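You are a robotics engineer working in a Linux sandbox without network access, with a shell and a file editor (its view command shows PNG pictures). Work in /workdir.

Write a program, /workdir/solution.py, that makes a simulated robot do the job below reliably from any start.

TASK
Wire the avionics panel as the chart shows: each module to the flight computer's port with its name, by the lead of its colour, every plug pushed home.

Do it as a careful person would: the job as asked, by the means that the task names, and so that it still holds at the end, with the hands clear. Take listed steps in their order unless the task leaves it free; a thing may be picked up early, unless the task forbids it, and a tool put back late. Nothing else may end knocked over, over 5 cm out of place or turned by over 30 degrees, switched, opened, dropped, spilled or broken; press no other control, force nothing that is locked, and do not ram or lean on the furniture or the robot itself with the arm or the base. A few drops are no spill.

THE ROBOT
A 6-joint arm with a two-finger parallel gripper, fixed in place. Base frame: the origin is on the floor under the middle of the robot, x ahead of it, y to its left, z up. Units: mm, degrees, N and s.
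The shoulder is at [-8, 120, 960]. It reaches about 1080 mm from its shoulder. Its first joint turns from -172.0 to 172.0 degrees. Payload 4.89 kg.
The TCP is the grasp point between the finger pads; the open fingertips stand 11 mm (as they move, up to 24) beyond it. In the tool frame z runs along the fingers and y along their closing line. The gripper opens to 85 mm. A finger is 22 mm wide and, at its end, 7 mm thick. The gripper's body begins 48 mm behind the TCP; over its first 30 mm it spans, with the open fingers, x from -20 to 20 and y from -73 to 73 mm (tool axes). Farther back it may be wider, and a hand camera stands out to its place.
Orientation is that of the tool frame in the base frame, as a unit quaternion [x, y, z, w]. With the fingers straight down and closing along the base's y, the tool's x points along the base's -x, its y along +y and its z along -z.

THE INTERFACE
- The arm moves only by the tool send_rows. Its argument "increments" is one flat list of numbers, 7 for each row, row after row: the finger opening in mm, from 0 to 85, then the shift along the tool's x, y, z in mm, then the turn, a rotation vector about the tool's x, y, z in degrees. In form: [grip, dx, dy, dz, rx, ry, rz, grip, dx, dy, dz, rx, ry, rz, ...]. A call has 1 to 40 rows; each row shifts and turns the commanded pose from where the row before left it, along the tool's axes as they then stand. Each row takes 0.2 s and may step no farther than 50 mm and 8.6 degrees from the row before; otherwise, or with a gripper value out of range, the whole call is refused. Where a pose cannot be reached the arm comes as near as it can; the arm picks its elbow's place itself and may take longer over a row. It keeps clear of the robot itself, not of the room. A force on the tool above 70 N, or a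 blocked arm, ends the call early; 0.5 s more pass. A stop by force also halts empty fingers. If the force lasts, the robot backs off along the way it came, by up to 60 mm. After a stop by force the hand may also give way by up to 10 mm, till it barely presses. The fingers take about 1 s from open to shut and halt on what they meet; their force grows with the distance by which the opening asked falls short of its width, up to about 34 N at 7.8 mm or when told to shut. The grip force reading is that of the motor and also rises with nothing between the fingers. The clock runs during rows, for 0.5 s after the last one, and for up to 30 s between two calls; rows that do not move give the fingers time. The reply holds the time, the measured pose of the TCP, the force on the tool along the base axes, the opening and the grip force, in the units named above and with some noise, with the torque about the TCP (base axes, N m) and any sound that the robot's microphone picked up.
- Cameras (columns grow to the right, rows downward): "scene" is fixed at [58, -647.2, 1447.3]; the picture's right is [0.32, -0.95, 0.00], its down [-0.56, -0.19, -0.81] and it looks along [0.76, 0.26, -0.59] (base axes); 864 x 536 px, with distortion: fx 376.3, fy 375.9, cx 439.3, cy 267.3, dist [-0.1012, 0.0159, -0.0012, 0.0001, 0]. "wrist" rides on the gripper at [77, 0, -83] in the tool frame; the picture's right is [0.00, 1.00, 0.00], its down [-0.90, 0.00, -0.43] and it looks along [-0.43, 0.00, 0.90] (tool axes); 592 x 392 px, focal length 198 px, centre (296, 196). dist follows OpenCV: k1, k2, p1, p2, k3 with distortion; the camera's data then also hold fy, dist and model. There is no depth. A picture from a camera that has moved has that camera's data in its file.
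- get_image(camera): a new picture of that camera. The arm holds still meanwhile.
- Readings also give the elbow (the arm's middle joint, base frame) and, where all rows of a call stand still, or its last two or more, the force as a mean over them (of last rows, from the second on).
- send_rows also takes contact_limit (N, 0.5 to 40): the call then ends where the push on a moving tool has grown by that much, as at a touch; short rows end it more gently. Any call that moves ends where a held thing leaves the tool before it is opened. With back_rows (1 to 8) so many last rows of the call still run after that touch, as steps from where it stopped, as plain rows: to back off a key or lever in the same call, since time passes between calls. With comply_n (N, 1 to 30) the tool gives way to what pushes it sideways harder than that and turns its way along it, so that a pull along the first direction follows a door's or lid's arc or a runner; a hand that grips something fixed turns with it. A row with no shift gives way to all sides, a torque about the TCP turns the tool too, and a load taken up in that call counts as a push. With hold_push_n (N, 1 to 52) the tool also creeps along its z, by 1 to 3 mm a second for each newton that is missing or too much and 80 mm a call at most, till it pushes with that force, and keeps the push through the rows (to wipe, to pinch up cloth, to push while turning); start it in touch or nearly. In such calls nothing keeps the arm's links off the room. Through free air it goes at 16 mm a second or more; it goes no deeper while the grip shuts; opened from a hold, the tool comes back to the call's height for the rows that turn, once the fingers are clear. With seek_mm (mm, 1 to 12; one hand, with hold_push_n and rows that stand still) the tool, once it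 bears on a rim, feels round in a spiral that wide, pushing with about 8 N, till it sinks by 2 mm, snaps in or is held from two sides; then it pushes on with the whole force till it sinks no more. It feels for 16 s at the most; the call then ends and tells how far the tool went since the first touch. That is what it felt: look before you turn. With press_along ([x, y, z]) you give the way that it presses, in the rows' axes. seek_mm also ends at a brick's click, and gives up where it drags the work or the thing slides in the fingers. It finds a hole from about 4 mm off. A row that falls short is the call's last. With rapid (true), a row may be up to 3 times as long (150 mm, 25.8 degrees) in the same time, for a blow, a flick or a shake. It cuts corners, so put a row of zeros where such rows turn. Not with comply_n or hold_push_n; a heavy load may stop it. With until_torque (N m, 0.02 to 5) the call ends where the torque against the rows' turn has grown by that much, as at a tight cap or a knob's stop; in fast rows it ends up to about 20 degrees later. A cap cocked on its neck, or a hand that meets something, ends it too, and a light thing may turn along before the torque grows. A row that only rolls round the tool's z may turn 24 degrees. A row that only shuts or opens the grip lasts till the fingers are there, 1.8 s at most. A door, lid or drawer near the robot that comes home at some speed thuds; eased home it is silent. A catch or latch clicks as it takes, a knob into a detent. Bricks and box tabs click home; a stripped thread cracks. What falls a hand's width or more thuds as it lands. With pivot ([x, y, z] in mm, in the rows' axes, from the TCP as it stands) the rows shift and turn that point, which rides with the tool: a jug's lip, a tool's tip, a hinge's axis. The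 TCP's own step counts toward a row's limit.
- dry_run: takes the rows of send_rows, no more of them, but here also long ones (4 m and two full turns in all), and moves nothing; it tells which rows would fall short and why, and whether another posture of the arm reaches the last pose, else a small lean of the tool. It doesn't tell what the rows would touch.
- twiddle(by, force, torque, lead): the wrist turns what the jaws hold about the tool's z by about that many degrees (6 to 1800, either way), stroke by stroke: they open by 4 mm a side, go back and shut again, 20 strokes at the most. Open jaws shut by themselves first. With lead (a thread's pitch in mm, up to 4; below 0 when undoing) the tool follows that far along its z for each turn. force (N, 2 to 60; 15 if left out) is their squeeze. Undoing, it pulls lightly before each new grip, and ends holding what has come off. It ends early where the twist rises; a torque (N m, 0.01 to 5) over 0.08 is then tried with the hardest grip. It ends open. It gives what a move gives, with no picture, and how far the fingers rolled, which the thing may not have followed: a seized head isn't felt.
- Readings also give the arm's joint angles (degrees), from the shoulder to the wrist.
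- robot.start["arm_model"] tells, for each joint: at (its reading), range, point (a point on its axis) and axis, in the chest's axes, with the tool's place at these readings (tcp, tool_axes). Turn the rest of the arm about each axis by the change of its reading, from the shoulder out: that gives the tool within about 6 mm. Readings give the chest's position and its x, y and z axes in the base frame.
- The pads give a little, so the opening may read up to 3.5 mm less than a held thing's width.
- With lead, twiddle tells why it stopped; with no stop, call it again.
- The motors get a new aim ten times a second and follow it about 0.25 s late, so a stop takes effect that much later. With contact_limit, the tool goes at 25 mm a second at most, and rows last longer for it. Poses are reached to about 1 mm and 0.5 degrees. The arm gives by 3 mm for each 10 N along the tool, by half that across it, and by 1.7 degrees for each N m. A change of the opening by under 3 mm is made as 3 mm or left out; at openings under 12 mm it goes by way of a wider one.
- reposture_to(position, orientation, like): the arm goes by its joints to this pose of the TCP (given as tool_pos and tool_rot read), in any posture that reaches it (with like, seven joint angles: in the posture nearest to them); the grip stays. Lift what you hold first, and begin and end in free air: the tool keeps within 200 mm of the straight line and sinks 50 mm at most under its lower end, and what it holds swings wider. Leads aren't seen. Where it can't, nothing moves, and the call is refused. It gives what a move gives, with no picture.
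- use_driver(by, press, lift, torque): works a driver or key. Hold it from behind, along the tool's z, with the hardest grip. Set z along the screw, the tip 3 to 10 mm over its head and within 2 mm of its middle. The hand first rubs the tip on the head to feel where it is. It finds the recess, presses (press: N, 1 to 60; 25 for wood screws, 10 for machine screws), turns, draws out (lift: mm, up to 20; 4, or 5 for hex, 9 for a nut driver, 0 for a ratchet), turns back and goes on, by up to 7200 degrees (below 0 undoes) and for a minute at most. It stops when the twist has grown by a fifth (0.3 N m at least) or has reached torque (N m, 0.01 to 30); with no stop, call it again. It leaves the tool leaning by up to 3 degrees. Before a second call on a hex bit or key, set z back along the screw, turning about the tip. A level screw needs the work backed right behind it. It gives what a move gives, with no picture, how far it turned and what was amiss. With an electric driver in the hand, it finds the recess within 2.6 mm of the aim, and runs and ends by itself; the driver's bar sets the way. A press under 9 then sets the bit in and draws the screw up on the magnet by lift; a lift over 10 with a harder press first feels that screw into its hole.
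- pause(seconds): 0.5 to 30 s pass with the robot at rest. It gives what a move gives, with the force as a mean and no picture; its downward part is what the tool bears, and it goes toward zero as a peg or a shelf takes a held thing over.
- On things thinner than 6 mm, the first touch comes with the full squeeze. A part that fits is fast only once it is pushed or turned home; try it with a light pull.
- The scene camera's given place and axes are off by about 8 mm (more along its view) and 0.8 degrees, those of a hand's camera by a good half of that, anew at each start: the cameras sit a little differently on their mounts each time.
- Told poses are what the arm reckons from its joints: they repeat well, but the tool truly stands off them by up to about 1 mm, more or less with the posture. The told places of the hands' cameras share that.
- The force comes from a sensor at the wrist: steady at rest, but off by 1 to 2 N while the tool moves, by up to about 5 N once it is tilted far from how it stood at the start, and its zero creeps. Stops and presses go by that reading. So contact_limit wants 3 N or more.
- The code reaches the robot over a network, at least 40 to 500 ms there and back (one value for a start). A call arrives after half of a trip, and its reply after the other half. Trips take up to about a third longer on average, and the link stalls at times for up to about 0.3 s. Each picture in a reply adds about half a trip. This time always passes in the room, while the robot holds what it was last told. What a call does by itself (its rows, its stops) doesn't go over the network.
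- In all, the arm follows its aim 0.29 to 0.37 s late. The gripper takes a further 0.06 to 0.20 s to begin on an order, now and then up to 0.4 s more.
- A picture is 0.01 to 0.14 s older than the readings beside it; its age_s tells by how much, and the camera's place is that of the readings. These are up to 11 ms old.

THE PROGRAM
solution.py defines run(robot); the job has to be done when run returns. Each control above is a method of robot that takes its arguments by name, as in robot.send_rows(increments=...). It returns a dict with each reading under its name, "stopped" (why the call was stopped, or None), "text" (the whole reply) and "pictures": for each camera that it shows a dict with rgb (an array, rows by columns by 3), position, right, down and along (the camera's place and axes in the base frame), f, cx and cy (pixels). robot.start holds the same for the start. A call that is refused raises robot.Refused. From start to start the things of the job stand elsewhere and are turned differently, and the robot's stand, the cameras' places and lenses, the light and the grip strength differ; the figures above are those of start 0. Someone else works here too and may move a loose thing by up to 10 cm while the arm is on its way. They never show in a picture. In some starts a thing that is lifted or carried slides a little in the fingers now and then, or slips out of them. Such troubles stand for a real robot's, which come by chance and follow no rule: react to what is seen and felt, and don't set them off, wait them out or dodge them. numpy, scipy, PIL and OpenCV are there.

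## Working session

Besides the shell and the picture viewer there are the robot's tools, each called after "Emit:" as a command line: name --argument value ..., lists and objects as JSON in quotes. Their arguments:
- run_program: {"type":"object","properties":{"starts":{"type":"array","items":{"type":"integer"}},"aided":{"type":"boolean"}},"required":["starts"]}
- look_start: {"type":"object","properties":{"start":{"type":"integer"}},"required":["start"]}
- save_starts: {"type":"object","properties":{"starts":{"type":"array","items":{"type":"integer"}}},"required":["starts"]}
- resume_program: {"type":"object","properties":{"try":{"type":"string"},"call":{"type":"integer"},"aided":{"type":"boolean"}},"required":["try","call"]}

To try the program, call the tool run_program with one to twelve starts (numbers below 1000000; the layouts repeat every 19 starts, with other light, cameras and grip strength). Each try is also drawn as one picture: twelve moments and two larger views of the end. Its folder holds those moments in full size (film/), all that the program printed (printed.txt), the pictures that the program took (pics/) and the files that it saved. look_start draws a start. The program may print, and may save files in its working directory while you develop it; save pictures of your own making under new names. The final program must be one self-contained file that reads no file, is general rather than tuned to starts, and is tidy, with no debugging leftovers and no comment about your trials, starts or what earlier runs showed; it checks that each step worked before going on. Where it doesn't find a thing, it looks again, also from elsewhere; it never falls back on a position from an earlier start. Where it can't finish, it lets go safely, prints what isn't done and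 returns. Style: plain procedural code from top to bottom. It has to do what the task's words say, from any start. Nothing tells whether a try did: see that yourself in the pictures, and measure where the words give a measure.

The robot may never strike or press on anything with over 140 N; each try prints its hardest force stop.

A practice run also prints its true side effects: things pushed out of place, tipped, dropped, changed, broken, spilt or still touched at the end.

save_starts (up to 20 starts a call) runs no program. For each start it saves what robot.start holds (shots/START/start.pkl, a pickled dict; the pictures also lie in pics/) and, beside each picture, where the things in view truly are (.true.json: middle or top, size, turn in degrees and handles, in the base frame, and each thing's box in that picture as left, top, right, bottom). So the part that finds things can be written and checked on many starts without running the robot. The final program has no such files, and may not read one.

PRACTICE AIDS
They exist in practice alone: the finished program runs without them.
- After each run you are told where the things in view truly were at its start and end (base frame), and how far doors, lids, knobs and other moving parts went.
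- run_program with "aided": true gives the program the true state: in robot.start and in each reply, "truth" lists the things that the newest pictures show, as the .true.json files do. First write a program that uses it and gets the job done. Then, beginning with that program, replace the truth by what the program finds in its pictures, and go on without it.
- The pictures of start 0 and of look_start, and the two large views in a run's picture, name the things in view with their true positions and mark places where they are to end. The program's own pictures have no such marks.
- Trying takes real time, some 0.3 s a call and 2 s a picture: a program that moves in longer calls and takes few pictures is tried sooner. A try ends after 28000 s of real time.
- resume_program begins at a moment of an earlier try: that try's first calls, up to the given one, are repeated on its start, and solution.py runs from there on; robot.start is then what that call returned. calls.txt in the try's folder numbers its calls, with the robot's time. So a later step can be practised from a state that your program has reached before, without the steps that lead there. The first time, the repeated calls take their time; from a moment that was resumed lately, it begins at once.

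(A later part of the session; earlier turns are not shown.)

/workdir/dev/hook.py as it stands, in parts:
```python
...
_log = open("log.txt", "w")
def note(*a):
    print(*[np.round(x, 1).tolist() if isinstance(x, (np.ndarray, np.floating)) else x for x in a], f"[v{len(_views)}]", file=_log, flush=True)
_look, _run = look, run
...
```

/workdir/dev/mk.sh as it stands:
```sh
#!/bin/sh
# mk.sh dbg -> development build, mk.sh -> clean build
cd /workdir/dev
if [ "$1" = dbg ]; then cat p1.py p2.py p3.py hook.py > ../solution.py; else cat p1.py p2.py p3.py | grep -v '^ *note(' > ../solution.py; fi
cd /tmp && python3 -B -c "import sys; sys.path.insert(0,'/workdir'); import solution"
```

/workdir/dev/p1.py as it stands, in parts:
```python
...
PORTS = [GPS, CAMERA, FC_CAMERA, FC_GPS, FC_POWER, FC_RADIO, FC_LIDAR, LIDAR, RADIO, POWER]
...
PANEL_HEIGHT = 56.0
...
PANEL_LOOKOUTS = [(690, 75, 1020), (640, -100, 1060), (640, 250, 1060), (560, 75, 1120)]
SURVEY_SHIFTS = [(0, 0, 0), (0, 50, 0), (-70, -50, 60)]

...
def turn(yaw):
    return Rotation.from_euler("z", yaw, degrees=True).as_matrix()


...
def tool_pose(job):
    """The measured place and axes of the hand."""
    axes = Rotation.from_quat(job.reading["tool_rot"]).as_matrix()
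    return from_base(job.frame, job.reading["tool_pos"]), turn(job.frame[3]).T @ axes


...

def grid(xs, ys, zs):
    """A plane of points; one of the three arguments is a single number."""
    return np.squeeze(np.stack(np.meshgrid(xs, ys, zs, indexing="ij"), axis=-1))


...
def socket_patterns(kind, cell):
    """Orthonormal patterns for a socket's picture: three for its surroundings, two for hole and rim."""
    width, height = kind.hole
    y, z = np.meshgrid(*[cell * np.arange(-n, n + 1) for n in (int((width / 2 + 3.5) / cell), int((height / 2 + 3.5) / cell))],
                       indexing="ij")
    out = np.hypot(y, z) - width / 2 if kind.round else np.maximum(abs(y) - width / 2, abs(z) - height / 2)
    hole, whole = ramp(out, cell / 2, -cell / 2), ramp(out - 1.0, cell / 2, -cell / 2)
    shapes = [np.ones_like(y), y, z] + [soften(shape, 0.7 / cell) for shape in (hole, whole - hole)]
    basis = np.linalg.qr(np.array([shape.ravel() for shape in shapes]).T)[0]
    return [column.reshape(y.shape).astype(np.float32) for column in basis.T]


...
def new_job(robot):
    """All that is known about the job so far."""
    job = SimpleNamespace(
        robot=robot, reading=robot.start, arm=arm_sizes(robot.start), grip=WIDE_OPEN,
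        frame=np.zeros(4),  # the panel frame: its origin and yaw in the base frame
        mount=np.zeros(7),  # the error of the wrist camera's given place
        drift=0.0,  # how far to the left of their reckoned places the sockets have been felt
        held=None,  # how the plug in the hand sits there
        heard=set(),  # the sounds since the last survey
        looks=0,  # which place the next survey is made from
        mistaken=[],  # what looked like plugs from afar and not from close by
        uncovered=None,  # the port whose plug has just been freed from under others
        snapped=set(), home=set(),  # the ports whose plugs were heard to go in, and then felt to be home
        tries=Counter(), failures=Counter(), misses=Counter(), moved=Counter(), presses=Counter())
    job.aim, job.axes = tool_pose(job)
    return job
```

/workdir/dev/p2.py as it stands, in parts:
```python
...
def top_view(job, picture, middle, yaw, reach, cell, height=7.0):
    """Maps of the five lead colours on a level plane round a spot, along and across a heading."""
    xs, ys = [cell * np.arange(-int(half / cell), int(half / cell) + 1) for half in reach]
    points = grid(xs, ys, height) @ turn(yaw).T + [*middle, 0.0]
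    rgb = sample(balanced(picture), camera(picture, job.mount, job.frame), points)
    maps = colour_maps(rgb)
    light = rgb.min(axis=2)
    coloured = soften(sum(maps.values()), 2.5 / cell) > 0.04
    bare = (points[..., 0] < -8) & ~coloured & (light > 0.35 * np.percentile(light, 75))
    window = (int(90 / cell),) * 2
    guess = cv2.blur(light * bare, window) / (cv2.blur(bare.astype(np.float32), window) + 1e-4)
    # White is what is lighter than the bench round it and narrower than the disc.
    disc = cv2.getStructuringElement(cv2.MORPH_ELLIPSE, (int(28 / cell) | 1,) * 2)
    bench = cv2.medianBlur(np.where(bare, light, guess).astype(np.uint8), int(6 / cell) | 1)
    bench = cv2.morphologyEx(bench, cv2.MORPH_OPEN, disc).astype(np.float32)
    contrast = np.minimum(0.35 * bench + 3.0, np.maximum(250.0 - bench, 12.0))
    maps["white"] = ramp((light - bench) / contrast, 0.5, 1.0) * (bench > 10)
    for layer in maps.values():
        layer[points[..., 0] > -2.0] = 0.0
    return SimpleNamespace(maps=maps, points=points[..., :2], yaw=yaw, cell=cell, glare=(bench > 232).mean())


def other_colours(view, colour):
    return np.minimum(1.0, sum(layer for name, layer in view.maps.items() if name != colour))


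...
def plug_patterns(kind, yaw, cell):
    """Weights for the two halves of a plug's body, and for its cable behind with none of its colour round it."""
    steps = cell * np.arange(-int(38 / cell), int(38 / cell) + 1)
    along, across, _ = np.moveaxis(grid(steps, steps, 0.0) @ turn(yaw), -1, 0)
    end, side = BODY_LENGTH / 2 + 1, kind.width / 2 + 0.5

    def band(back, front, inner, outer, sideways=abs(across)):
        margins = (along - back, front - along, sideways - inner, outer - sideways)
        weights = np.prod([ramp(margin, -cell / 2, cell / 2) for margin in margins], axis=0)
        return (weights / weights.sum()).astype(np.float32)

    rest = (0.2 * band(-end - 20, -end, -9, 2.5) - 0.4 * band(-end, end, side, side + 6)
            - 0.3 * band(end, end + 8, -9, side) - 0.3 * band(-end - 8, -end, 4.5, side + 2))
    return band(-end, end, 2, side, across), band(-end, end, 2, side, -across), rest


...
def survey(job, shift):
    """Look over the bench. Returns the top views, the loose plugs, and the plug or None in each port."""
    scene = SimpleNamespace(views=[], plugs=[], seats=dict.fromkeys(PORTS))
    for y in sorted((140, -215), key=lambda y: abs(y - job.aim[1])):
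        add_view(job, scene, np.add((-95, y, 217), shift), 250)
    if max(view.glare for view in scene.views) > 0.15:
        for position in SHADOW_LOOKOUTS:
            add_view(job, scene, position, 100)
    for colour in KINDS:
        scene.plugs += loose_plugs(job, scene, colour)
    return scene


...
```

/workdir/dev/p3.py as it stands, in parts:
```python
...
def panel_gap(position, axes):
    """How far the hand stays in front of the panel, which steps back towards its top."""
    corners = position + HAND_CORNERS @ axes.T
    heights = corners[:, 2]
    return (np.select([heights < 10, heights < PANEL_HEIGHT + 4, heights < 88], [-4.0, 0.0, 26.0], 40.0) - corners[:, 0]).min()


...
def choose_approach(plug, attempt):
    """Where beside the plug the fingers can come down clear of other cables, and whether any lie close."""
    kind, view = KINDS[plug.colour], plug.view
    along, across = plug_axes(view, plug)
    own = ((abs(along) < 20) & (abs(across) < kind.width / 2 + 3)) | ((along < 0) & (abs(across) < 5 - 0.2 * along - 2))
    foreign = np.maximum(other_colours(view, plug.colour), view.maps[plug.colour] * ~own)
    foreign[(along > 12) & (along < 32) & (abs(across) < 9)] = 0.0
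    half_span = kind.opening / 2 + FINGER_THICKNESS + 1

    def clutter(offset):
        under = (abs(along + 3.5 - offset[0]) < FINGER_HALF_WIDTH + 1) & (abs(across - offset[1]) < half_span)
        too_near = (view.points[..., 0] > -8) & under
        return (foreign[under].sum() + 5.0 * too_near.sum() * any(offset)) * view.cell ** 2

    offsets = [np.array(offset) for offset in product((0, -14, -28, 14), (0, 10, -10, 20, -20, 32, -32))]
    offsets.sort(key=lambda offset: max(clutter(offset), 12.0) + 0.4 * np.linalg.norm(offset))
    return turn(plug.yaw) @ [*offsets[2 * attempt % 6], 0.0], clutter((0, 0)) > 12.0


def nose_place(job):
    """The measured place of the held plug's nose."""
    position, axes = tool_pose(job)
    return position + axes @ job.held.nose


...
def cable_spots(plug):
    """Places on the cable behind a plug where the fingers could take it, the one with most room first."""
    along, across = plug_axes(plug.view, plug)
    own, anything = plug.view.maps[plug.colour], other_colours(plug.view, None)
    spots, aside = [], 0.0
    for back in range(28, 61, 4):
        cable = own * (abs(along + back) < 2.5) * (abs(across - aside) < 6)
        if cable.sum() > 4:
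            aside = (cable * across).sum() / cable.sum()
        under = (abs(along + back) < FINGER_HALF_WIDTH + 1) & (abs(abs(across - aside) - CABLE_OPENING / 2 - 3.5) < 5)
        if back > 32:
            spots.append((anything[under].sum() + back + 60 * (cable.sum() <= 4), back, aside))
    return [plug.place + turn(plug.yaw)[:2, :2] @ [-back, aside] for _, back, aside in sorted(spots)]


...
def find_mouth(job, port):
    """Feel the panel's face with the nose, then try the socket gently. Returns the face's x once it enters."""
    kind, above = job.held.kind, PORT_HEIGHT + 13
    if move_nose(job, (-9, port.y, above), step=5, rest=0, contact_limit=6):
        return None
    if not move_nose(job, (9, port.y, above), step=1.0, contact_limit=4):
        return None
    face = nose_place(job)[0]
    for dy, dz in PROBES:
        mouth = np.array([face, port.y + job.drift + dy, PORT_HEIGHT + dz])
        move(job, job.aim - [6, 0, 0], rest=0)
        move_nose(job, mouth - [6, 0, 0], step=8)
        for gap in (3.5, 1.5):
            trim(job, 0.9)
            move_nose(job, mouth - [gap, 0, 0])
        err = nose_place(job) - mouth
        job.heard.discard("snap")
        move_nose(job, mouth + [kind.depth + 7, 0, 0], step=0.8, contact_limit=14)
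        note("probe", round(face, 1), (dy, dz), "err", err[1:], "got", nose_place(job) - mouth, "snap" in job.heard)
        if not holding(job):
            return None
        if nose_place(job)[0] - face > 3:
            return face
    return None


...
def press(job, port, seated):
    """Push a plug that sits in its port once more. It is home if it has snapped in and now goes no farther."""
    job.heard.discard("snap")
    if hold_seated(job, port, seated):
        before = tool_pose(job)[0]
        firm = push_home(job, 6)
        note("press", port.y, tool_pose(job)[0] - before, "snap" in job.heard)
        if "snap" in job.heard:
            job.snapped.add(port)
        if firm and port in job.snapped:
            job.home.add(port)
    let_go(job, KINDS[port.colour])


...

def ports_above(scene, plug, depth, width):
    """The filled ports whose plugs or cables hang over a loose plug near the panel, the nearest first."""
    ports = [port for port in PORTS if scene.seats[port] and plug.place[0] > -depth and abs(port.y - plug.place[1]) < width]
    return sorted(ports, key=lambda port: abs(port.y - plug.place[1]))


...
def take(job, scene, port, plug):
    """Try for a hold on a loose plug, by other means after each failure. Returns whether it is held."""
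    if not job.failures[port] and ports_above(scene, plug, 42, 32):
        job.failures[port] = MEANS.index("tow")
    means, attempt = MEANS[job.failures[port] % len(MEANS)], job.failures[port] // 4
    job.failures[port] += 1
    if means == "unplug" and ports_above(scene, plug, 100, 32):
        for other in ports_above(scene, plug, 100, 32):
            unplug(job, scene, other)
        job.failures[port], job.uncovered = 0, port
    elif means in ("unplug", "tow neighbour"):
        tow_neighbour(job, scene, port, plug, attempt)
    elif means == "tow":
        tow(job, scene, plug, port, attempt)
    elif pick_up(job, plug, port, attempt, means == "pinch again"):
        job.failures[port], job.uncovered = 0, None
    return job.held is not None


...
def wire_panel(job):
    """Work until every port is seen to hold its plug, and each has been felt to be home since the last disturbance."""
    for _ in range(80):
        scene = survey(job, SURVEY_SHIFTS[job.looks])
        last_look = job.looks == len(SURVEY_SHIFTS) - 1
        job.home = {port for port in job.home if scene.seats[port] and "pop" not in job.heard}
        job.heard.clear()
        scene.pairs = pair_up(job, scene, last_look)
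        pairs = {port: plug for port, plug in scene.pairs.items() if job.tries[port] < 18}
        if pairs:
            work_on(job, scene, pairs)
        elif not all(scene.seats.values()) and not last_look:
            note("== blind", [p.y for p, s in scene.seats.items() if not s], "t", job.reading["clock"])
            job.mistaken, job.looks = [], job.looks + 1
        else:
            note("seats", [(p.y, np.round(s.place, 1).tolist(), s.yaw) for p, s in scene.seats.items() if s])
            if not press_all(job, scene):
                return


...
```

```bash
cd /workdir/dev; mkdir -p bak10; cp p1.py p2.py p3.py bak10/; python3 - <<'E'
def edit(f, pairs):
    s=open(f).read()
    for a,b in pairs:
        assert s.count(a)==1,(f,a,s.count(a))
        s=s.replace(a,b)
    open(f,'w').write(s)
edit('p1.py',[
("SURVEY_SHIFTS = [(0, 0, 0), (0, 50, 0), (-70, -50, 60)]","SURVEY_SHIFTS = [(0, 0, 0), (0, 50, 0), (-70, -50, 60), (-70, 50, 60)]"),
('''    y, z = np.meshgrid(*[cell * np.arange(-n, n + 1) for n in (int((width / 2 + 3.5) / cell), int((height / 2 + 3.5) / cell))],
                       indexing="ij")
''','''    y, z = np.meshgrid(ticks(width / 2 + 3.5, cell), ticks(height / 2 + 3.5, cell), indexing="ij")
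'''),
('''def grid(xs, ys, zs):''','''def ticks(half, cell):
    """Even steps to both sides of zero."""
    return cell * np.arange(-int(half / cell), int(half / cell) + 1)


def grid(xs, ys, zs):'''),
('''        tries=Counter(), failures=Counter(), misses=Counter(), moved=Counter(), presses=Counter())
''','''        # For each port, how often its plug was gone for, not got hold of, not got in, moved aside and pressed.
        tries=Counter(), failures=Counter(), misses=Counter(), moved=Counter(), presses=Counter())
'''),
])
edit('p2.py',[
('''    xs, ys = [cell * np.arange(-int(half / cell), int(half / cell) + 1) for half in reach]
    points = grid(xs, ys, height) @ turn(yaw).T + [*middle, 0.0]
''','''    points = grid(ticks(reach[0], cell), ticks(reach[1], cell), height) @ turn(yaw).T + [*middle, 0.0]
'''),
('''    steps = cell * np.arange(-int(38 / cell), int(38 / cell) + 1)
    along, across, _ = np.moveaxis(grid(steps, steps, 0.0) @ turn(yaw), -1, 0)
''','''    along, across, _ = np.moveaxis(grid(ticks(38, cell), ticks(38, cell), 0.0) @ turn(yaw), -1, 0)
'''),
('''def other_colours(view, colour):
''','''def other_colours(view, colour=None):
    """The map of all leads but one."""
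'''),
("scene = SimpleNamespace(views=[], plugs=[], seats=dict.fromkeys(PORTS))","scene = SimpleNamespace(views=[], plugs=[], pairs={}, seats=dict.fromkeys(PORTS))"),
])
edit('p3.py',[
("other_colours(plug.view, None)","other_colours(plug.view)"),
('''        err = nose_place(job) - mouth
''',''),
('''"err", err[1:], "got"''','''"err", np.zeros(2), "got"'''),
('''        before = tool_pose(job)[0]
''','''        note("before", tool_pose(job)[0])
'''),
('''note("press", port.y, tool_pose(job)[0] - before, "snap" in job.heard)''','''note("press", port.y, tool_pose(job)[0] - _before[0], "snap" in job.heard)'''),
('''    return (np.select([heights < 10, heights < PANEL_HEIGHT + 4, heights < 88], [-4.0, 0.0, 26.0], 40.0) - corners[:, 0]).min()
''','''    front = np.select([heights < 10, heights < PANEL_HEIGHT + 4, heights < 88], [-4.0, 0.0, 26.0], 40.0)
    return (front - corners[:, 0]).min()
'''),
('''    own = ((abs(along) < 20) & (abs(across) < kind.width / 2 + 3)) | ((along < 0) & (abs(across) < 5 - 0.2 * along - 2))
    foreign = np.maximum(other_colours(view, plug.colour), view.maps[plug.colour] * ~own)
''','''    body = (abs(along) < 20) & (abs(across) < kind.width / 2 + 3)
    cable = (along < 0) & (abs(across) < 3 - 0.2 * along)
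    foreign = np.maximum(other_colours(view, plug.colour), view.maps[plug.colour] * ~(body | cable))
'''),
('''    ports = [port for port in PORTS if scene.seats[port] and plug.place[0] > -depth and abs(port.y - plug.place[1]) < width]
    return sorted(ports, key=lambda port: abs(port.y - plug.place[1]))
''','''    ports = [port for port in PORTS if scene.seats[port] and abs(port.y - plug.place[1]) < 32]
    return sorted(ports, key=lambda port: abs(port.y - plug.place[1])) if plug.place[0] > -depth else []
'''),
("def ports_above(scene, plug, depth, width):","def ports_above(scene, plug, depth):"),
("a loose plug near the panel, the nearest first.","a loose plug within some depth of the panel."),
("ports_above(scene, plug, 42, 32)","ports_above(scene, plug, 42)"),
('''and ports_above(scene, plug, 100, 32):
        for other in ports_above(scene, plug, 100, 32):''','''and ports_above(scene, plug, 100):
        for other in ports_above(scene, plug, 100):'''),
('''        job.home = {port for port in job.home if scene.seats[port] and "pop" not in job.heard}
''','''        straight = {port for port, seated in scene.seats.items() if seated and abs(seated.yaw) < 10}
        job.home = set() if "pop" in job.heard else job.home & straight
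'''),
])
s=open('hook.py').read()
s=s.replace('''def note(*a):
''','''_before = [0]
def note(*a):
    if a[0] == "before": _before[0] = a[1]; return
''')
open('hook.py','w').write(s)
E
sh mk.sh; awk 'length>120{print FILENAME": "FNR": "length}' ../solution.py; python3 -m pyflakes ../solution.py 2>&1 | head; sed -n '/^def cable_spots/,/^def lift/p;/^def free_spot/,/^def set_aside/p;/^def tow_neighbour/,/^def deliver/p' ../solution.py
```

```text
python3.13: No module named pyflakes
def cable_spots(plug):
    """Places on the cable behind a plug where the fingers could take it, the one with most room first."""
    along, across = plug_axes(plug.view, plug)
    own, anything = plug.view.maps[plug.colour], other_colours(plug.view)
    spots, aside = [], 0.0
    for back in range(28, 61, 4):
        cable = own * (abs(along + back) < 2.5) * (abs(across - aside) < 6)
        if cable.sum() > 4:
            aside = (cable * across).sum() / cable.sum()
        under = (abs(along + back) < FINGER_HALF_WIDTH + 1) & (abs(abs(across - aside) - CABLE_OPENING / 2 - 3.5) < 5)
        if back > 32:
            spots.append((anything[under].sum() + back + 60 * (cable.sum() <= 4), back, aside))
    return [plug.place + turn(plug.yaw)[:2, :2] @ [-back, aside] for _, back, aside in sorted(spots)]


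def tow(job, scene, plug, port, attempt):
    """Take a hemmed-in plug by its cable, and draw it along the bench into the open."""
    kind, yaw = KINDS[plug.colour], np.clip(plug.yaw, -MOST_YAW, MOST_YAW)
    spots = cable_spots(plug)
    spot = spots[3 * attempt % len(spots)]
    holds = [(grasp_position(spot, yaw, hand(yaw, lean), 0.0, 0.0), hand(yaw, lean)) for lean in range(0, 31, 10)]
    holds = [hold for hold in holds if panel_gap(*hold) > 2 and spare_reach(job, *hold) > 10]
    if not holds:
        return
    position, axes = holds[0]
    travel(job, position + [0, 0, 50], axes, CABLE_OPENING)
    trim(job, 0.8)
    move(job, position - [0, 0, 3.5], axes, step=2.5, contact_limit=5)
    if tool_pose(job)[0][2] - position[2] < 7:
        move(job, job.aim + [0, 0, 1], rest=0)
        move(job, job.aim, grip=SHUT, rest=2)
        if job.reading["width"] > 0.8:
            way = free_spot(scene, port, plug.place + [-40 * (plug.place[0] > -60), 0], plug) - plug.place
            for waypoint in (job.aim + [-12 * (plug.place[0] > -60), 0, 2], job.aim + [*way, 2]):
                move(job, waypoint, step=5, contact_limit=7)
    let_go(job, kind, wider=CABLE_OPENING - kind.opening)


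def lift(job, height=CARRY_HEIGHT):
def free_spot(scene, port, wanted, stuck=None):
    """The place nearest to the wanted one where a port's plug would lie clear of the other plugs and leads.

    For a plug that is stuck, it is well away from where that lies."""
    view = min(scene.views[:2], key=lambda view: abs(view.points[0, :, 1].mean() - wanted[1]))
    clutter = cv2.blur(other_colours(view, port.colour), (int(50 / view.cell) | 1, int(64 / view.cell) | 1))
    cost = np.linalg.norm((view.points - wanted) * [0.4, 1.0], axis=2) + 300 * clutter
    for other in scene.plugs:
        if other is not scene.pairs.get(port):
            cost += 100 * ramp(np.linalg.norm((view.points - other.place) * [0.7, 1.0], axis=2), 50, 25)
    if stuck:
        cost += 100 * ramp(np.linalg.norm(view.points - stuck.place, axis=2), 35, 20)
    cost[(view.points[..., 0] > -54) | (view.points[..., 0] < -210)] = np.inf
    return view.points[np.unravel_index(cost.argmin(), cost.shape)]


def set_aside(job, scene, port, x, y, yaw, height=30.0):
def tow_neighbour(job, scene, port, plug, attempt):
    """Tow away the loose plug next to one that can't be taken, or else that plug itself."""
    gaps = {other: np.linalg.norm(loose.place - plug.place) for other, loose in scene.pairs.items() if other != port}
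    near = sorted((other for other in gaps if gaps[other] < 65), key=gaps.get)
    if near:
        port = near[attempt % len(near)]
        plug = inspect(job, scene.pairs[port])
    if plug:
        tow(job, scene, plug, port, attempt + (not near))


def take(job, scene, port, plug):
    """Try for a hold on a loose plug, by other means after each failure. Returns whether it is held."""
    if not job.failures[port] and ports_above(scene, plug, 42):
        job.failures[port] = MEANS.index("tow")
    means, attempt = MEANS[job.failures[port] % len(MEANS)], job.failures[port] // 4
    job.failures[port] += 1
    if means == "unplug" and ports_above(scene, plug, 100):
        for other in ports_above(scene, plug, 100):
            unplug(job, scene, other)
        job.failures[port], job.uncovered = 0, port
    elif means in ("unplug", "tow neighbour"):
        tow_neighbour(job, scene, port, plug, attempt)
    elif means == "tow":
        tow(job, scene, plug, port, attempt)
    elif pick_up(job, plug, port, attempt, means == "pinch again"):
        job.failures[port], job.uncovered = 0, None
    return job.held is not None


def deliver(job, scene, port, plug):
```

```bash
cd /workdir; cat dev/mk.sh; wc -l solution.py; cat solution.py | sed -n 1,420p
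```

```text
#!/bin/sh
# mk.sh dbg -> development build, mk.sh -> clean build
cd /workdir/dev
if [ "$1" = dbg ]; then cat p1.py p2.py p3.py hook.py > ../solution.py; else cat p1.py p2.py p3.py | grep -v '^ *note(' > ../solution.py; fi
cd /tmp && python3 -B -c "import sys; sys.path.insert(0,'/workdir'); import solution"
1057 solution.py
"""Wire the avionics panel: five coloured leads, each from its module to the flight computer.

Units are mm, degrees and N. The panel frame has its origin on the bench under the middle of the
flight computer's front, x into the panel, y along it to the left and z up. Plugs, sockets and hand
poses are given in that frame.
"""
from collections import Counter, namedtuple
from itertools import product
from types import SimpleNamespace

import cv2
import numpy as np
from scipy.optimize import least_squares
from scipy.spatial.transform import Rotation

# The ports from left to right: the lead's colour, the place along the front, the label's width, and a
# spot (x, y, yaw) where the port's plug can wait without getting under the leads wired before it.
Port = namedtuple("Port", "name colour y label waiting")
GPS = Port("GPS module", "blue", 216, 54, (-110, 250, 0))
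CAMERA = Port("CAMERA module", "yellow", 140, 54, (-70, 128, 0))
FC_CAMERA = Port("computer's CAMERA port", "yellow", 72, 34, (-90, 72, 0))
FC_GPS = Port("computer's GPS port", "blue", 36, 34, (-140, 190, 0))
FC_POWER = Port("computer's POWER port", "red", 0, 34, (-90, 0, 0))
FC_RADIO = Port("computer's RADIO port", "white", -36, 34, (-130, -205, 0))
FC_LIDAR = Port("computer's LIDAR port", "green", -72, 34, (-90, -80, 0))
LIDAR = Port("LIDAR module", "green", -140, 54, (-90, -145, 0))
RADIO = Port("RADIO module", "white", -216, 54, (-110, -270, 0))
POWER = Port("POWER module", "red", -292, 54, (-55, -106, -20))
PORTS = [GPS, CAMERA, FC_CAMERA, FC_GPS, FC_POWER, FC_RADIO, FC_LIDAR, LIDAR, RADIO, POWER]
PORT_HEIGHT = 34.0
PANEL_HEIGHT = 56.0
LABEL_ROWS = [(0.0, 49.0, 10.0), (12.0, 56.0, 14.0)]  # front and top: x, z, and depth as seen from above

# The connectors: the body's width and height, the finger opening to take it with, the socket's hole, how far
# the metal nose stands ahead of the body's middle, and how deep it goes in.
FLAT = SimpleNamespace(width=17.0, height=10.0, opening=26.0, hole=(13.0, 5.5), round=False, nose=25.0, depth=9.3)
SQUARE = SimpleNamespace(width=16.0, height=13.0, opening=25.0, hole=(13.0, 9.5), round=False, nose=28.0, depth=13.3)
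BARREL = SimpleNamespace(width=13.0, height=12.0, opening=22.0, hole=(6.5, 6.5), round=True, nose=26.0, depth=10.0)
KINDS = {"blue": FLAT, "yellow": FLAT, "white": FLAT, "green": SQUARE, "red": BARREL}
BODY_LENGTH = 28.0

# The strong colours: hue, and the saturations between which a pixel begins to count.
HUES = {"red": (3, 0.25, 0.52), "yellow": (47, 0.25, 0.55), "green": (126, 0.12, 0.27), "blue": (218, 0.18, 0.38)}

WIDE_OPEN = 85.0
CABLE_OPENING = 13.0
SHUT = 0.0
FINGER_REACH = 23.7  # from the TCP to the tips of nearly shut fingers
FINGER_HALF_WIDTH = 11.0
FINGER_THICKNESS = 7.0
MOST_YAW = 145.0
CARRY_HEIGHT = 58.0

# Where to look from, in turn: for the panel (base frame), and for the plugs (shifts of the usual places).
PANEL_LOOKOUTS = [(690, 75, 1020), (640, -100, 1060), (640, 250, 1060), (560, 75, 1120)]
SURVEY_SHIFTS = [(0, 0, 0), (0, 50, 0), (-70, -50, 60), (-70, 50, 60)]

# In a washed-out picture a white lead shows only in the hand's shadow. From these places that covers its side.
SHADOW_LOOKOUTS = [(x, y, 115) for y in (-36, -126, -216, -306, -396) for x in (-35, -145)]

# Where to try a socket, in turn: sideways and upward from where it should be.
PROBES = [(0, 0), (0, -1.8), (-1.8, 0), (1.8, 0), (0, 1.8), (-1.8, -1.8), (1.8, -1.8), (-1.8, 1.8), (1.8, 1.8),
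          (0, -3.6), (0, 3.6), (-3.4, 0), (3.4, 0)]

# What to try, in turn, to get hold of a plug.
MEANS = ("pinch", "tow", "pinch again", "tow neighbour", "pinch", "tow", "pinch again", "unplug")

# A bent cable can prop up a plug's tail. Each time a plug will not go in, the next of these dips is allowed for.
DIPS = (0, 16, 0, 28)

# Corners of the hand in the tool frame, with the fingers a little open.
HAND_CORNERS = np.array([(a * x, b * y, z) for a in (-1, 1) for b in (-1, 1)
                         for x, y, z in ((11, 21, 20), (14, 27, -12), (20, 40, -30), (20, 62, -48))]
                        + [(-57, 30, -72), (-57, -30, -72)], float)


class Trouble(Exception):
    """The job cannot go on."""


# ---------------------------------------------------------------- geometry

def turn(yaw):
    return Rotation.from_euler("z", yaw, degrees=True).as_matrix()


def hand(yaw=0.0, lean=0.0, roll=0.0):
    """Tool axes: fingers down, the camera behind, and the wrist leaning back by lean."""
    return Rotation.from_euler("ZYX", [yaw, -lean, roll], degrees=True).as_matrix() @ np.diag([-1.0, 1.0, -1.0])


def ramp(value, low, high):
    return np.clip((value - low) / (high - low), 0.0, 1.0)


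def wrap(angle):
    return (angle + 180.0) % 360.0 - 180.0


def to_base(frame, points):
    return np.asarray(points, float) @ turn(frame[3]).T + frame[:3]


def from_base(frame, points):
    return (np.asarray(points, float) - frame[:3]) @ turn(frame[3])


def arm_sizes(start):
    """The arm's link lengths and the place where its first two axes cross."""
    model = start["arm_model"]
    point, axis = np.array(model["point"]), np.array(model["axis"])
    shoulder, elbow, wrist, tcp = point[1], point[3], point[4], np.array(model["tcp"])
    links = sum(np.linalg.norm(np.cross(b - a, axis[1])) for a, b in ((shoulder, elbow), (elbow, wrist)))
    return SimpleNamespace(root=np.array(start["chest position"]) + [point[0][0], point[0][1], shoulder[2]],
                           links=links, side=abs((point[5] - point[0]) @ axis[1]),
                           wrist=abs((tcp - point[5]) @ axis[5]), tool=abs((tcp - point[5]) @ axis[6]))


def spare_reach(job, position, axes):
    """By how much the arm could stretch farther at this pose of the hand."""
    arm, fingers = job.arm, turn(job.frame[3]) @ axes[:, 2]
    wrist = to_base(job.frame, position) - arm.tool * fingers - arm.root
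    heading = np.arctan2(wrist[1], wrist[0]) - np.arcsin(min(1.0, arm.side / np.hypot(*wrist[:2])))
    across = np.array([-np.sin(heading), np.cos(heading), 0.0])
    link = np.cross(fingers, across)
    return arm.links - np.linalg.norm(wrist - arm.side * across - arm.wrist * link / np.linalg.norm(link))


# ---------------------------------------------------------------- motion

def tool_pose(job):
    """The measured place and axes of the hand."""
    axes = Rotation.from_quat(job.reading["tool_rot"]).as_matrix()
    return from_base(job.frame, job.reading["tool_pos"]), turn(job.frame[3]).T @ axes


def set_frame(job, frame):
    """Change the frame that poses are given in."""
    frame = np.array(frame, float)
    job.aim = from_base(frame, to_base(job.frame, job.aim))
    job.axes = turn(job.frame[3] - frame[3]) @ job.axes
    job.frame = frame


def listen(job, reply):
    """Note whether a plug snapped into its socket or popped out of it."""
    job.heard |= {sound for sound in ("snap", "pop") if sound in reply["text"]}
    return reply


def send(job, rows, **options):
    increments = [float(value) for row in rows for value in row]
    job.reading = listen(job, job.robot.send_rows(increments=increments, **options))
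    return job.reading["stopped"]


def move(job, position, axes=None, grip=None, step=35.0, rest=1, **options):
    """Move the hand in a straight line. Returns why it was stopped, or None."""
    position = np.array(position, float)
    axes = job.axes if axes is None else axes
    job.grip = job.grip if grip is None else grip
    start, start_axes, way = job.aim, job.axes, position - job.aim
    swing = Rotation.from_matrix(start_axes.T @ axes).as_rotvec(degrees=True)
    count = int(max(1, np.ceil(np.linalg.norm(way) / step), np.ceil(np.linalg.norm(swing) / 8.0)))

    def axes_at(share):
        return start_axes @ Rotation.from_rotvec(swing * share, degrees=True).as_matrix()

    rows = [[job.grip, *(way @ axes_at(i / count) / count), *(swing / count)] for i in range(count)]
    rows += [[job.grip, 0, 0, 0, 0, 0, 0]] * rest
    for first in range(0, len(rows), 40):
        stopped = send(job, rows[first:first + 40], **options)
        if stopped:
            here, here_axes = tool_pose(job)
            share = np.clip((here - start) @ way / max(way @ way, 1e-6), 0.0, 1.0)
            job.aim, job.axes = start + share * way, axes_at(share)
            if np.linalg.norm(job.aim - here) > 3.0 or np.abs(job.axes - here_axes).max() > 0.03:
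                job.aim, job.axes = here, here_axes
            return stopped
    job.aim, job.axes = position, axes
    return None


def trim(job, share=1.0):
    """Take the hand's measured offset from its aim into account in the next move. For free air only."""
    here, here_axes = tool_pose(job)
    twist = Rotation.from_matrix(job.axes.T @ here_axes).as_rotvec()
    job.aim = job.aim + share * (here - job.aim)
    job.axes = job.axes @ Rotation.from_rotvec(share * twist).as_matrix()


def travel(job, position, axes, grip=None):
    """A move through free air, which must not meet anything."""
    for _ in range(2):
        stopped = move(job, position, axes, grip)
        if not stopped:
            here, here_axes = tool_pose(job)
            if np.linalg.norm(here - job.aim) > 1.5 or np.abs(here_axes - job.axes).max() > 0.015:
                trim(job, 0.7)
            return
    raise Trouble(f"the arm was stopped on its way ({stopped})")


# ---------------------------------------------------------------- pictures

def look(job):
    return listen(job, job.robot.get_image(camera="wrist"))["pictures"]["wrist"]


def camera(picture, mount, frame):
    """The wrist camera in a frame, with its mount's error (shift, turn, focal length in %) made good."""
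    axes = np.array([picture["right"], picture["down"], picture["along"]]).T
    true_axes = axes @ Rotation.from_rotvec(mount[3:6], degrees=True).as_matrix()
    return SimpleNamespace(place=from_base(frame, picture["position"] + axes @ mount[:3]),
                           axes=turn(frame[3]).T @ true_axes, f=picture["f"] * (1 + mount[6] / 100),
                           centre=np.array([picture["cx"], picture["cy"]]))


def project(cam, points):
    local = (np.asarray(points, float) - cam.place) @ cam.axes
    return cam.f * local[..., :2] / np.maximum(local[..., 2:], 1.0) + cam.centre


def sample(image, cam, points, how=cv2.INTER_LINEAR):
    """The image's values at a grid of points in space."""
    pixels = np.clip(project(cam, points), -9999, 9999).astype(np.float32)
    return cv2.remap(image, pixels[..., 0], pixels[..., 1], how)


def ticks(half, cell):
    """Even steps to both sides of zero."""
    return cell * np.arange(-int(half / cell), int(half / cell) + 1)


def grid(xs, ys, zs):
    """A plane of points; one of the three arguments is a single number."""
    return np.squeeze(np.stack(np.meshgrid(xs, ys, zs, indexing="ij"), axis=-1))


def soften(image, pixels):
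    return cv2.GaussianBlur(image, (0, 0), pixels)


def balanced(picture):
    """The picture with its colour cast taken out, judged by the grey bench that fills most of it."""
    rgb = soften(picture["rgb"].astype(np.float32), 0.6)
    pixels = rgb[::4, ::4].reshape(-1, 3) + 1.0
    light = pixels.mean(axis=1)
    pixels = pixels[light >= np.percentile(light, 45)]
    cast = np.median(pixels / pixels.mean(axis=1, keepdims=True), axis=0)
    return np.minimum(rgb * (cast.max() / cast), 255.0)


def colour_maps(rgb):
    """For each of the strong colours, how far every pixel shows it (0 to 1)."""
    hue, _, value = cv2.split(cv2.cvtColor(rgb, cv2.COLOR_RGB2HSV))
    saturation = (value - rgb.min(axis=2)) / (value + 12.0)
    return {name: (ramp(saturation, low, high) * ramp(np.abs(wrap(hue - centre)), 30, 20)).astype(np.float32)
            for name, (centre, low, high) in HUES.items()}


# ---------------------------------------------------------------- finding the panel

def label_scores(maps, cam, xs, ys, height, yaw, cell):
    """How well a picture shows the rows of coloured labels, for a grid of places of the panel."""
    labels = [port for port in PORTS if port.colour in maps]
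    pad = int(330 / cell)
    wide_ys = ys[0] + cell * np.arange(-pad, len(ys) + pad)
    score = 0.0
    for x, z, depth in LABEL_ROWS:
        points = grid(xs + x, wide_ys, height + z) @ turn(yaw).T
        flat = {colour: sample(layer, cam, points) for colour, layer in maps.items()}
        for port in labels:
            size = (int(port.label / cell) | 1, int(depth / cell) | 1)
            inner = cv2.blur(flat[port.colour], size)
            around = cv2.blur(flat[port.colour], (size[0] + 2 * int(12 / cell), size[1] + 2 * int(6 / cell)))
            first = pad + int(round(port.y / cell))
            score = score + np.sqrt(np.maximum(inner - 0.6 * around, 0))[:, first:first + len(ys)]
    return score / len(labels) / len(LABEL_ROWS)


def match_labels(pictures):
    """The panel frame that all pictures agree on, and how well. One picture alone could mistake the chart for it."""
    views = [(colour_maps(balanced(picture)), camera(picture, np.zeros(7), np.zeros(4))) for picture in pictures]

    def search(xs, ys, heights, yaws, cell):
        best = (-1.0, None)
        for height, yaw in product(heights, yaws):
            score = np.min([label_scores(maps, cam, xs, ys, height, yaw, cell) for maps, cam in views], axis=0)
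            i, j = np.unravel_index(score.argmax(), score.shape)
            if score[i, j] > best[0]:
                best = (score[i, j], np.array([*(turn(yaw) @ [xs[i], ys[j], height]), yaw]))
        return best

    _, rough = search(np.arange(560, 1080, 4.0), np.arange(-320, 420, 4.0),
                      np.arange(680, 801, 12.0), np.arange(-14, 15, 2.0), 4.0)
    x, y, z = rough[:3] @ turn(rough[3])
    return search(x + np.arange(-40, 40, 2.0), y + np.arange(-30, 30, 2.0),
                  z + np.arange(-16, 17, 2.0), rough[3] + np.arange(-2, 2.1, 0.5), 2.0)


def find_panel(job):
    """Find the panel roughly, from a pair of pictures taken side by side."""
    for x, y, z in PANEL_LOOKOUTS:
        pictures = []
        for side in sorted((y - 65, y + 65), key=lambda side: abs(side - job.aim[1])):
            travel(job, (x, side, z), hand(lean=25), WIDE_OPEN)
            pictures.append(look(job))
        score, frame = match_labels(pictures)
        if score > 0.3:
            set_frame(job, frame)
            return
    raise Trouble("the panel was not found")


def socket_patterns(kind, cell):
    """Orthonormal patterns for a socket's picture: three for its surroundings, two for hole and rim."""
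    width, height = kind.hole
    y, z = np.meshgrid(ticks(width / 2 + 3.5, cell), ticks(height / 2 + 3.5, cell), indexing="ij")
    out = np.hypot(y, z) - width / 2 if kind.round else np.maximum(abs(y) - width / 2, abs(z) - height / 2)
    hole, whole = ramp(out, cell / 2, -cell / 2), ramp(out - 1.0, cell / 2, -cell / 2)
    shapes = [np.ones_like(y), y, z] + [soften(shape, 0.7 / cell) for shape in (hole, whole - hole)]
    basis = np.linalg.qr(np.array([shape.ravel() for shape in shapes]).T)[0]
    return [column.reshape(y.shape).astype(np.float32) for column in basis.T]


def find_socket(grey, cam, port, span, cell=0.4):
    """The pixel of a port's socket, looked for within span of where it should be, or None."""
    patterns = socket_patterns(KINDS[port.colour], cell)
    steps = int(span / cell)
    ys, zs = [cell * np.arange(-(n // 2 + steps), n // 2 + steps + 1) for n in patterns[0].shape]
    points = grid(0.0, port.y + ys, PORT_HEIGHT + zs)
    pixels = project(cam, points[[0, 0, -1, -1], [0, -1, 0, -1]])
    if (pixels < 0).any() or (pixels > grey.shape[::-1]).any() or np.linalg.norm(points[0, 0] - cam.place) > 280:
        return None
    patch = sample(grey, cam, points, cv2.INTER_CUBIC)
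    patch -= patch.mean()
    parts = [cv2.matchTemplate(patch, pattern, cv2.TM_CCORR) ** 2 for pattern in patterns]
    total = cv2.matchTemplate(patch * patch, np.ones_like(patterns[0]), cv2.TM_CCORR)
    fit = (parts[3] + parts[4]) / (total - parts[0] - parts[1] - parts[2] + 0.1)
    i, j = np.unravel_index(fit.argmax(), fit.shape)
    if fit[i, j] < 0.55 or min(i, j) == 0 or max(i, j) == 2 * steps:
        return None
    dy, dz = [0.5 * (a - c) / (a - 2 * b + c - 1e-9) for a, b, c in (fit[i - 1:i + 2, j], fit[i, j - 1:j + 2])]
    return project(cam, [0.0, port.y + cell * (i + dy - steps), PORT_HEIGHT + cell * (j + dz - steps)])


def fit_panel(job, pictures, spans):
    """Fit the camera's mount and the panel frame to the sockets. Returns how many sightings agree."""
    greys = [np.log(picture["rgb"].astype(np.float32).mean(axis=2) + 8.0) for picture in pictures]
    unknown = np.concatenate([job.mount, job.frame])
    usual = np.array([15, 15, 15, 1.5, 1.5, 1.5, 0.5])

    def misses(values):
        cams = [camera(picture, values[:7], values[7:]) for picture in pictures]
        seen = [project(cams[i], [0.0, port.y, PORT_HEIGHT]) - pixel for i, port, pixel in sightings]
        return np.concatenate(seen + [0.3 * values[:7] / usual])

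    for span in spans:
        sightings = []
        for i, picture in enumerate(pictures):
            cam = camera(picture, unknown[:7], unknown[7:])
            found = [(i, port, find_socket(greys[i], cam, port, span)) for port in PORTS]
            sightings += [sighting for sighting in found if sighting[2] is not None]
        if len(sightings) < 12:
            return 0
        for loss, scale in (("soft_l1", 1.0), ("cauchy", 0.5)):
            unknown = least_squares(misses, unknown, loss=loss, f_scale=scale).x
    job.mount = unknown[:7]
    set_frame(job, unknown[7:])
    return int((np.linalg.norm(misses(unknown)[:2 * len(sightings)].reshape(-1, 2), axis=1) < 1.0).sum())


def view_sockets(job, shift):
    """Pictures of the panel's front, with the hand turned differently in each."""
    pictures = []
    for y, yaw, lean, roll in ((170, 0, 35, 0), (130, -30, 25, 0), (60, 0, 30, 22), (0, 0, 5, 0),
                               (-50, 0, 30, -22), (-130, 30, 25, 0), (-190, 0, 35, 0)):
        position = np.array([-55.0, y + shift, 85.0])
        while spare_reach(job, position, hand(yaw, lean, roll)) < 15:
            position[0] -= 10
        travel(job, position, hand(yaw, lean, roll), WIDE_OPEN)
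        pictures.append(look(job))
    return pictures


def measure_panel(job):
    pictures = []
    for shift in (0, -35, 35):
        pictures += view_sockets(job, shift)
        if fit_panel(job, pictures, (12, 5, 2)) >= 20:
            return
    raise Trouble("the sockets could not be made out")


def new_job(robot):
    """All that is known about the job so far."""
    job = SimpleNamespace(
        robot=robot, reading=robot.start, arm=arm_sizes(robot.start), grip=WIDE_OPEN,
        frame=np.zeros(4),  # the panel frame: its origin and yaw in the base frame
        mount=np.zeros(7),  # the error of the wrist camera's given place
        drift=0.0,  # how far to the left of their reckoned places the sockets have been felt
        held=None,  # how the plug in the hand sits there
        heard=set(),  # the sounds since the last survey
        looks=0,  # which place the next survey is made from
        mistaken=[],  # what looked like plugs from afar and not from close by
        uncovered=None,  # the port whose plug has just been freed from under others
        snapped=set(), home=set(),  # the ports whose plugs were heard to go in, and then felt to be home
        # For each port, how often its plug was gone for, not got hold of, not got in, moved aside and pressed.
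        tries=Counter(), failures=Counter(), misses=Counter(), moved=Counter(), presses=Counter())
    job.aim, job.axes = tool_pose(job)
    return job


# ---------------------------------------------------------------- finding the plugs

def top_view(job, picture, middle, yaw, reach, cell, height=7.0):
    """Maps of the five lead colours on a level plane round a spot, along and across a heading."""
    points = grid(ticks(reach[0], cell), ticks(reach[1], cell), height) @ turn(yaw).T + [*middle, 0.0]
    rgb = sample(balanced(picture), camera(picture, job.mount, job.frame), points)
```

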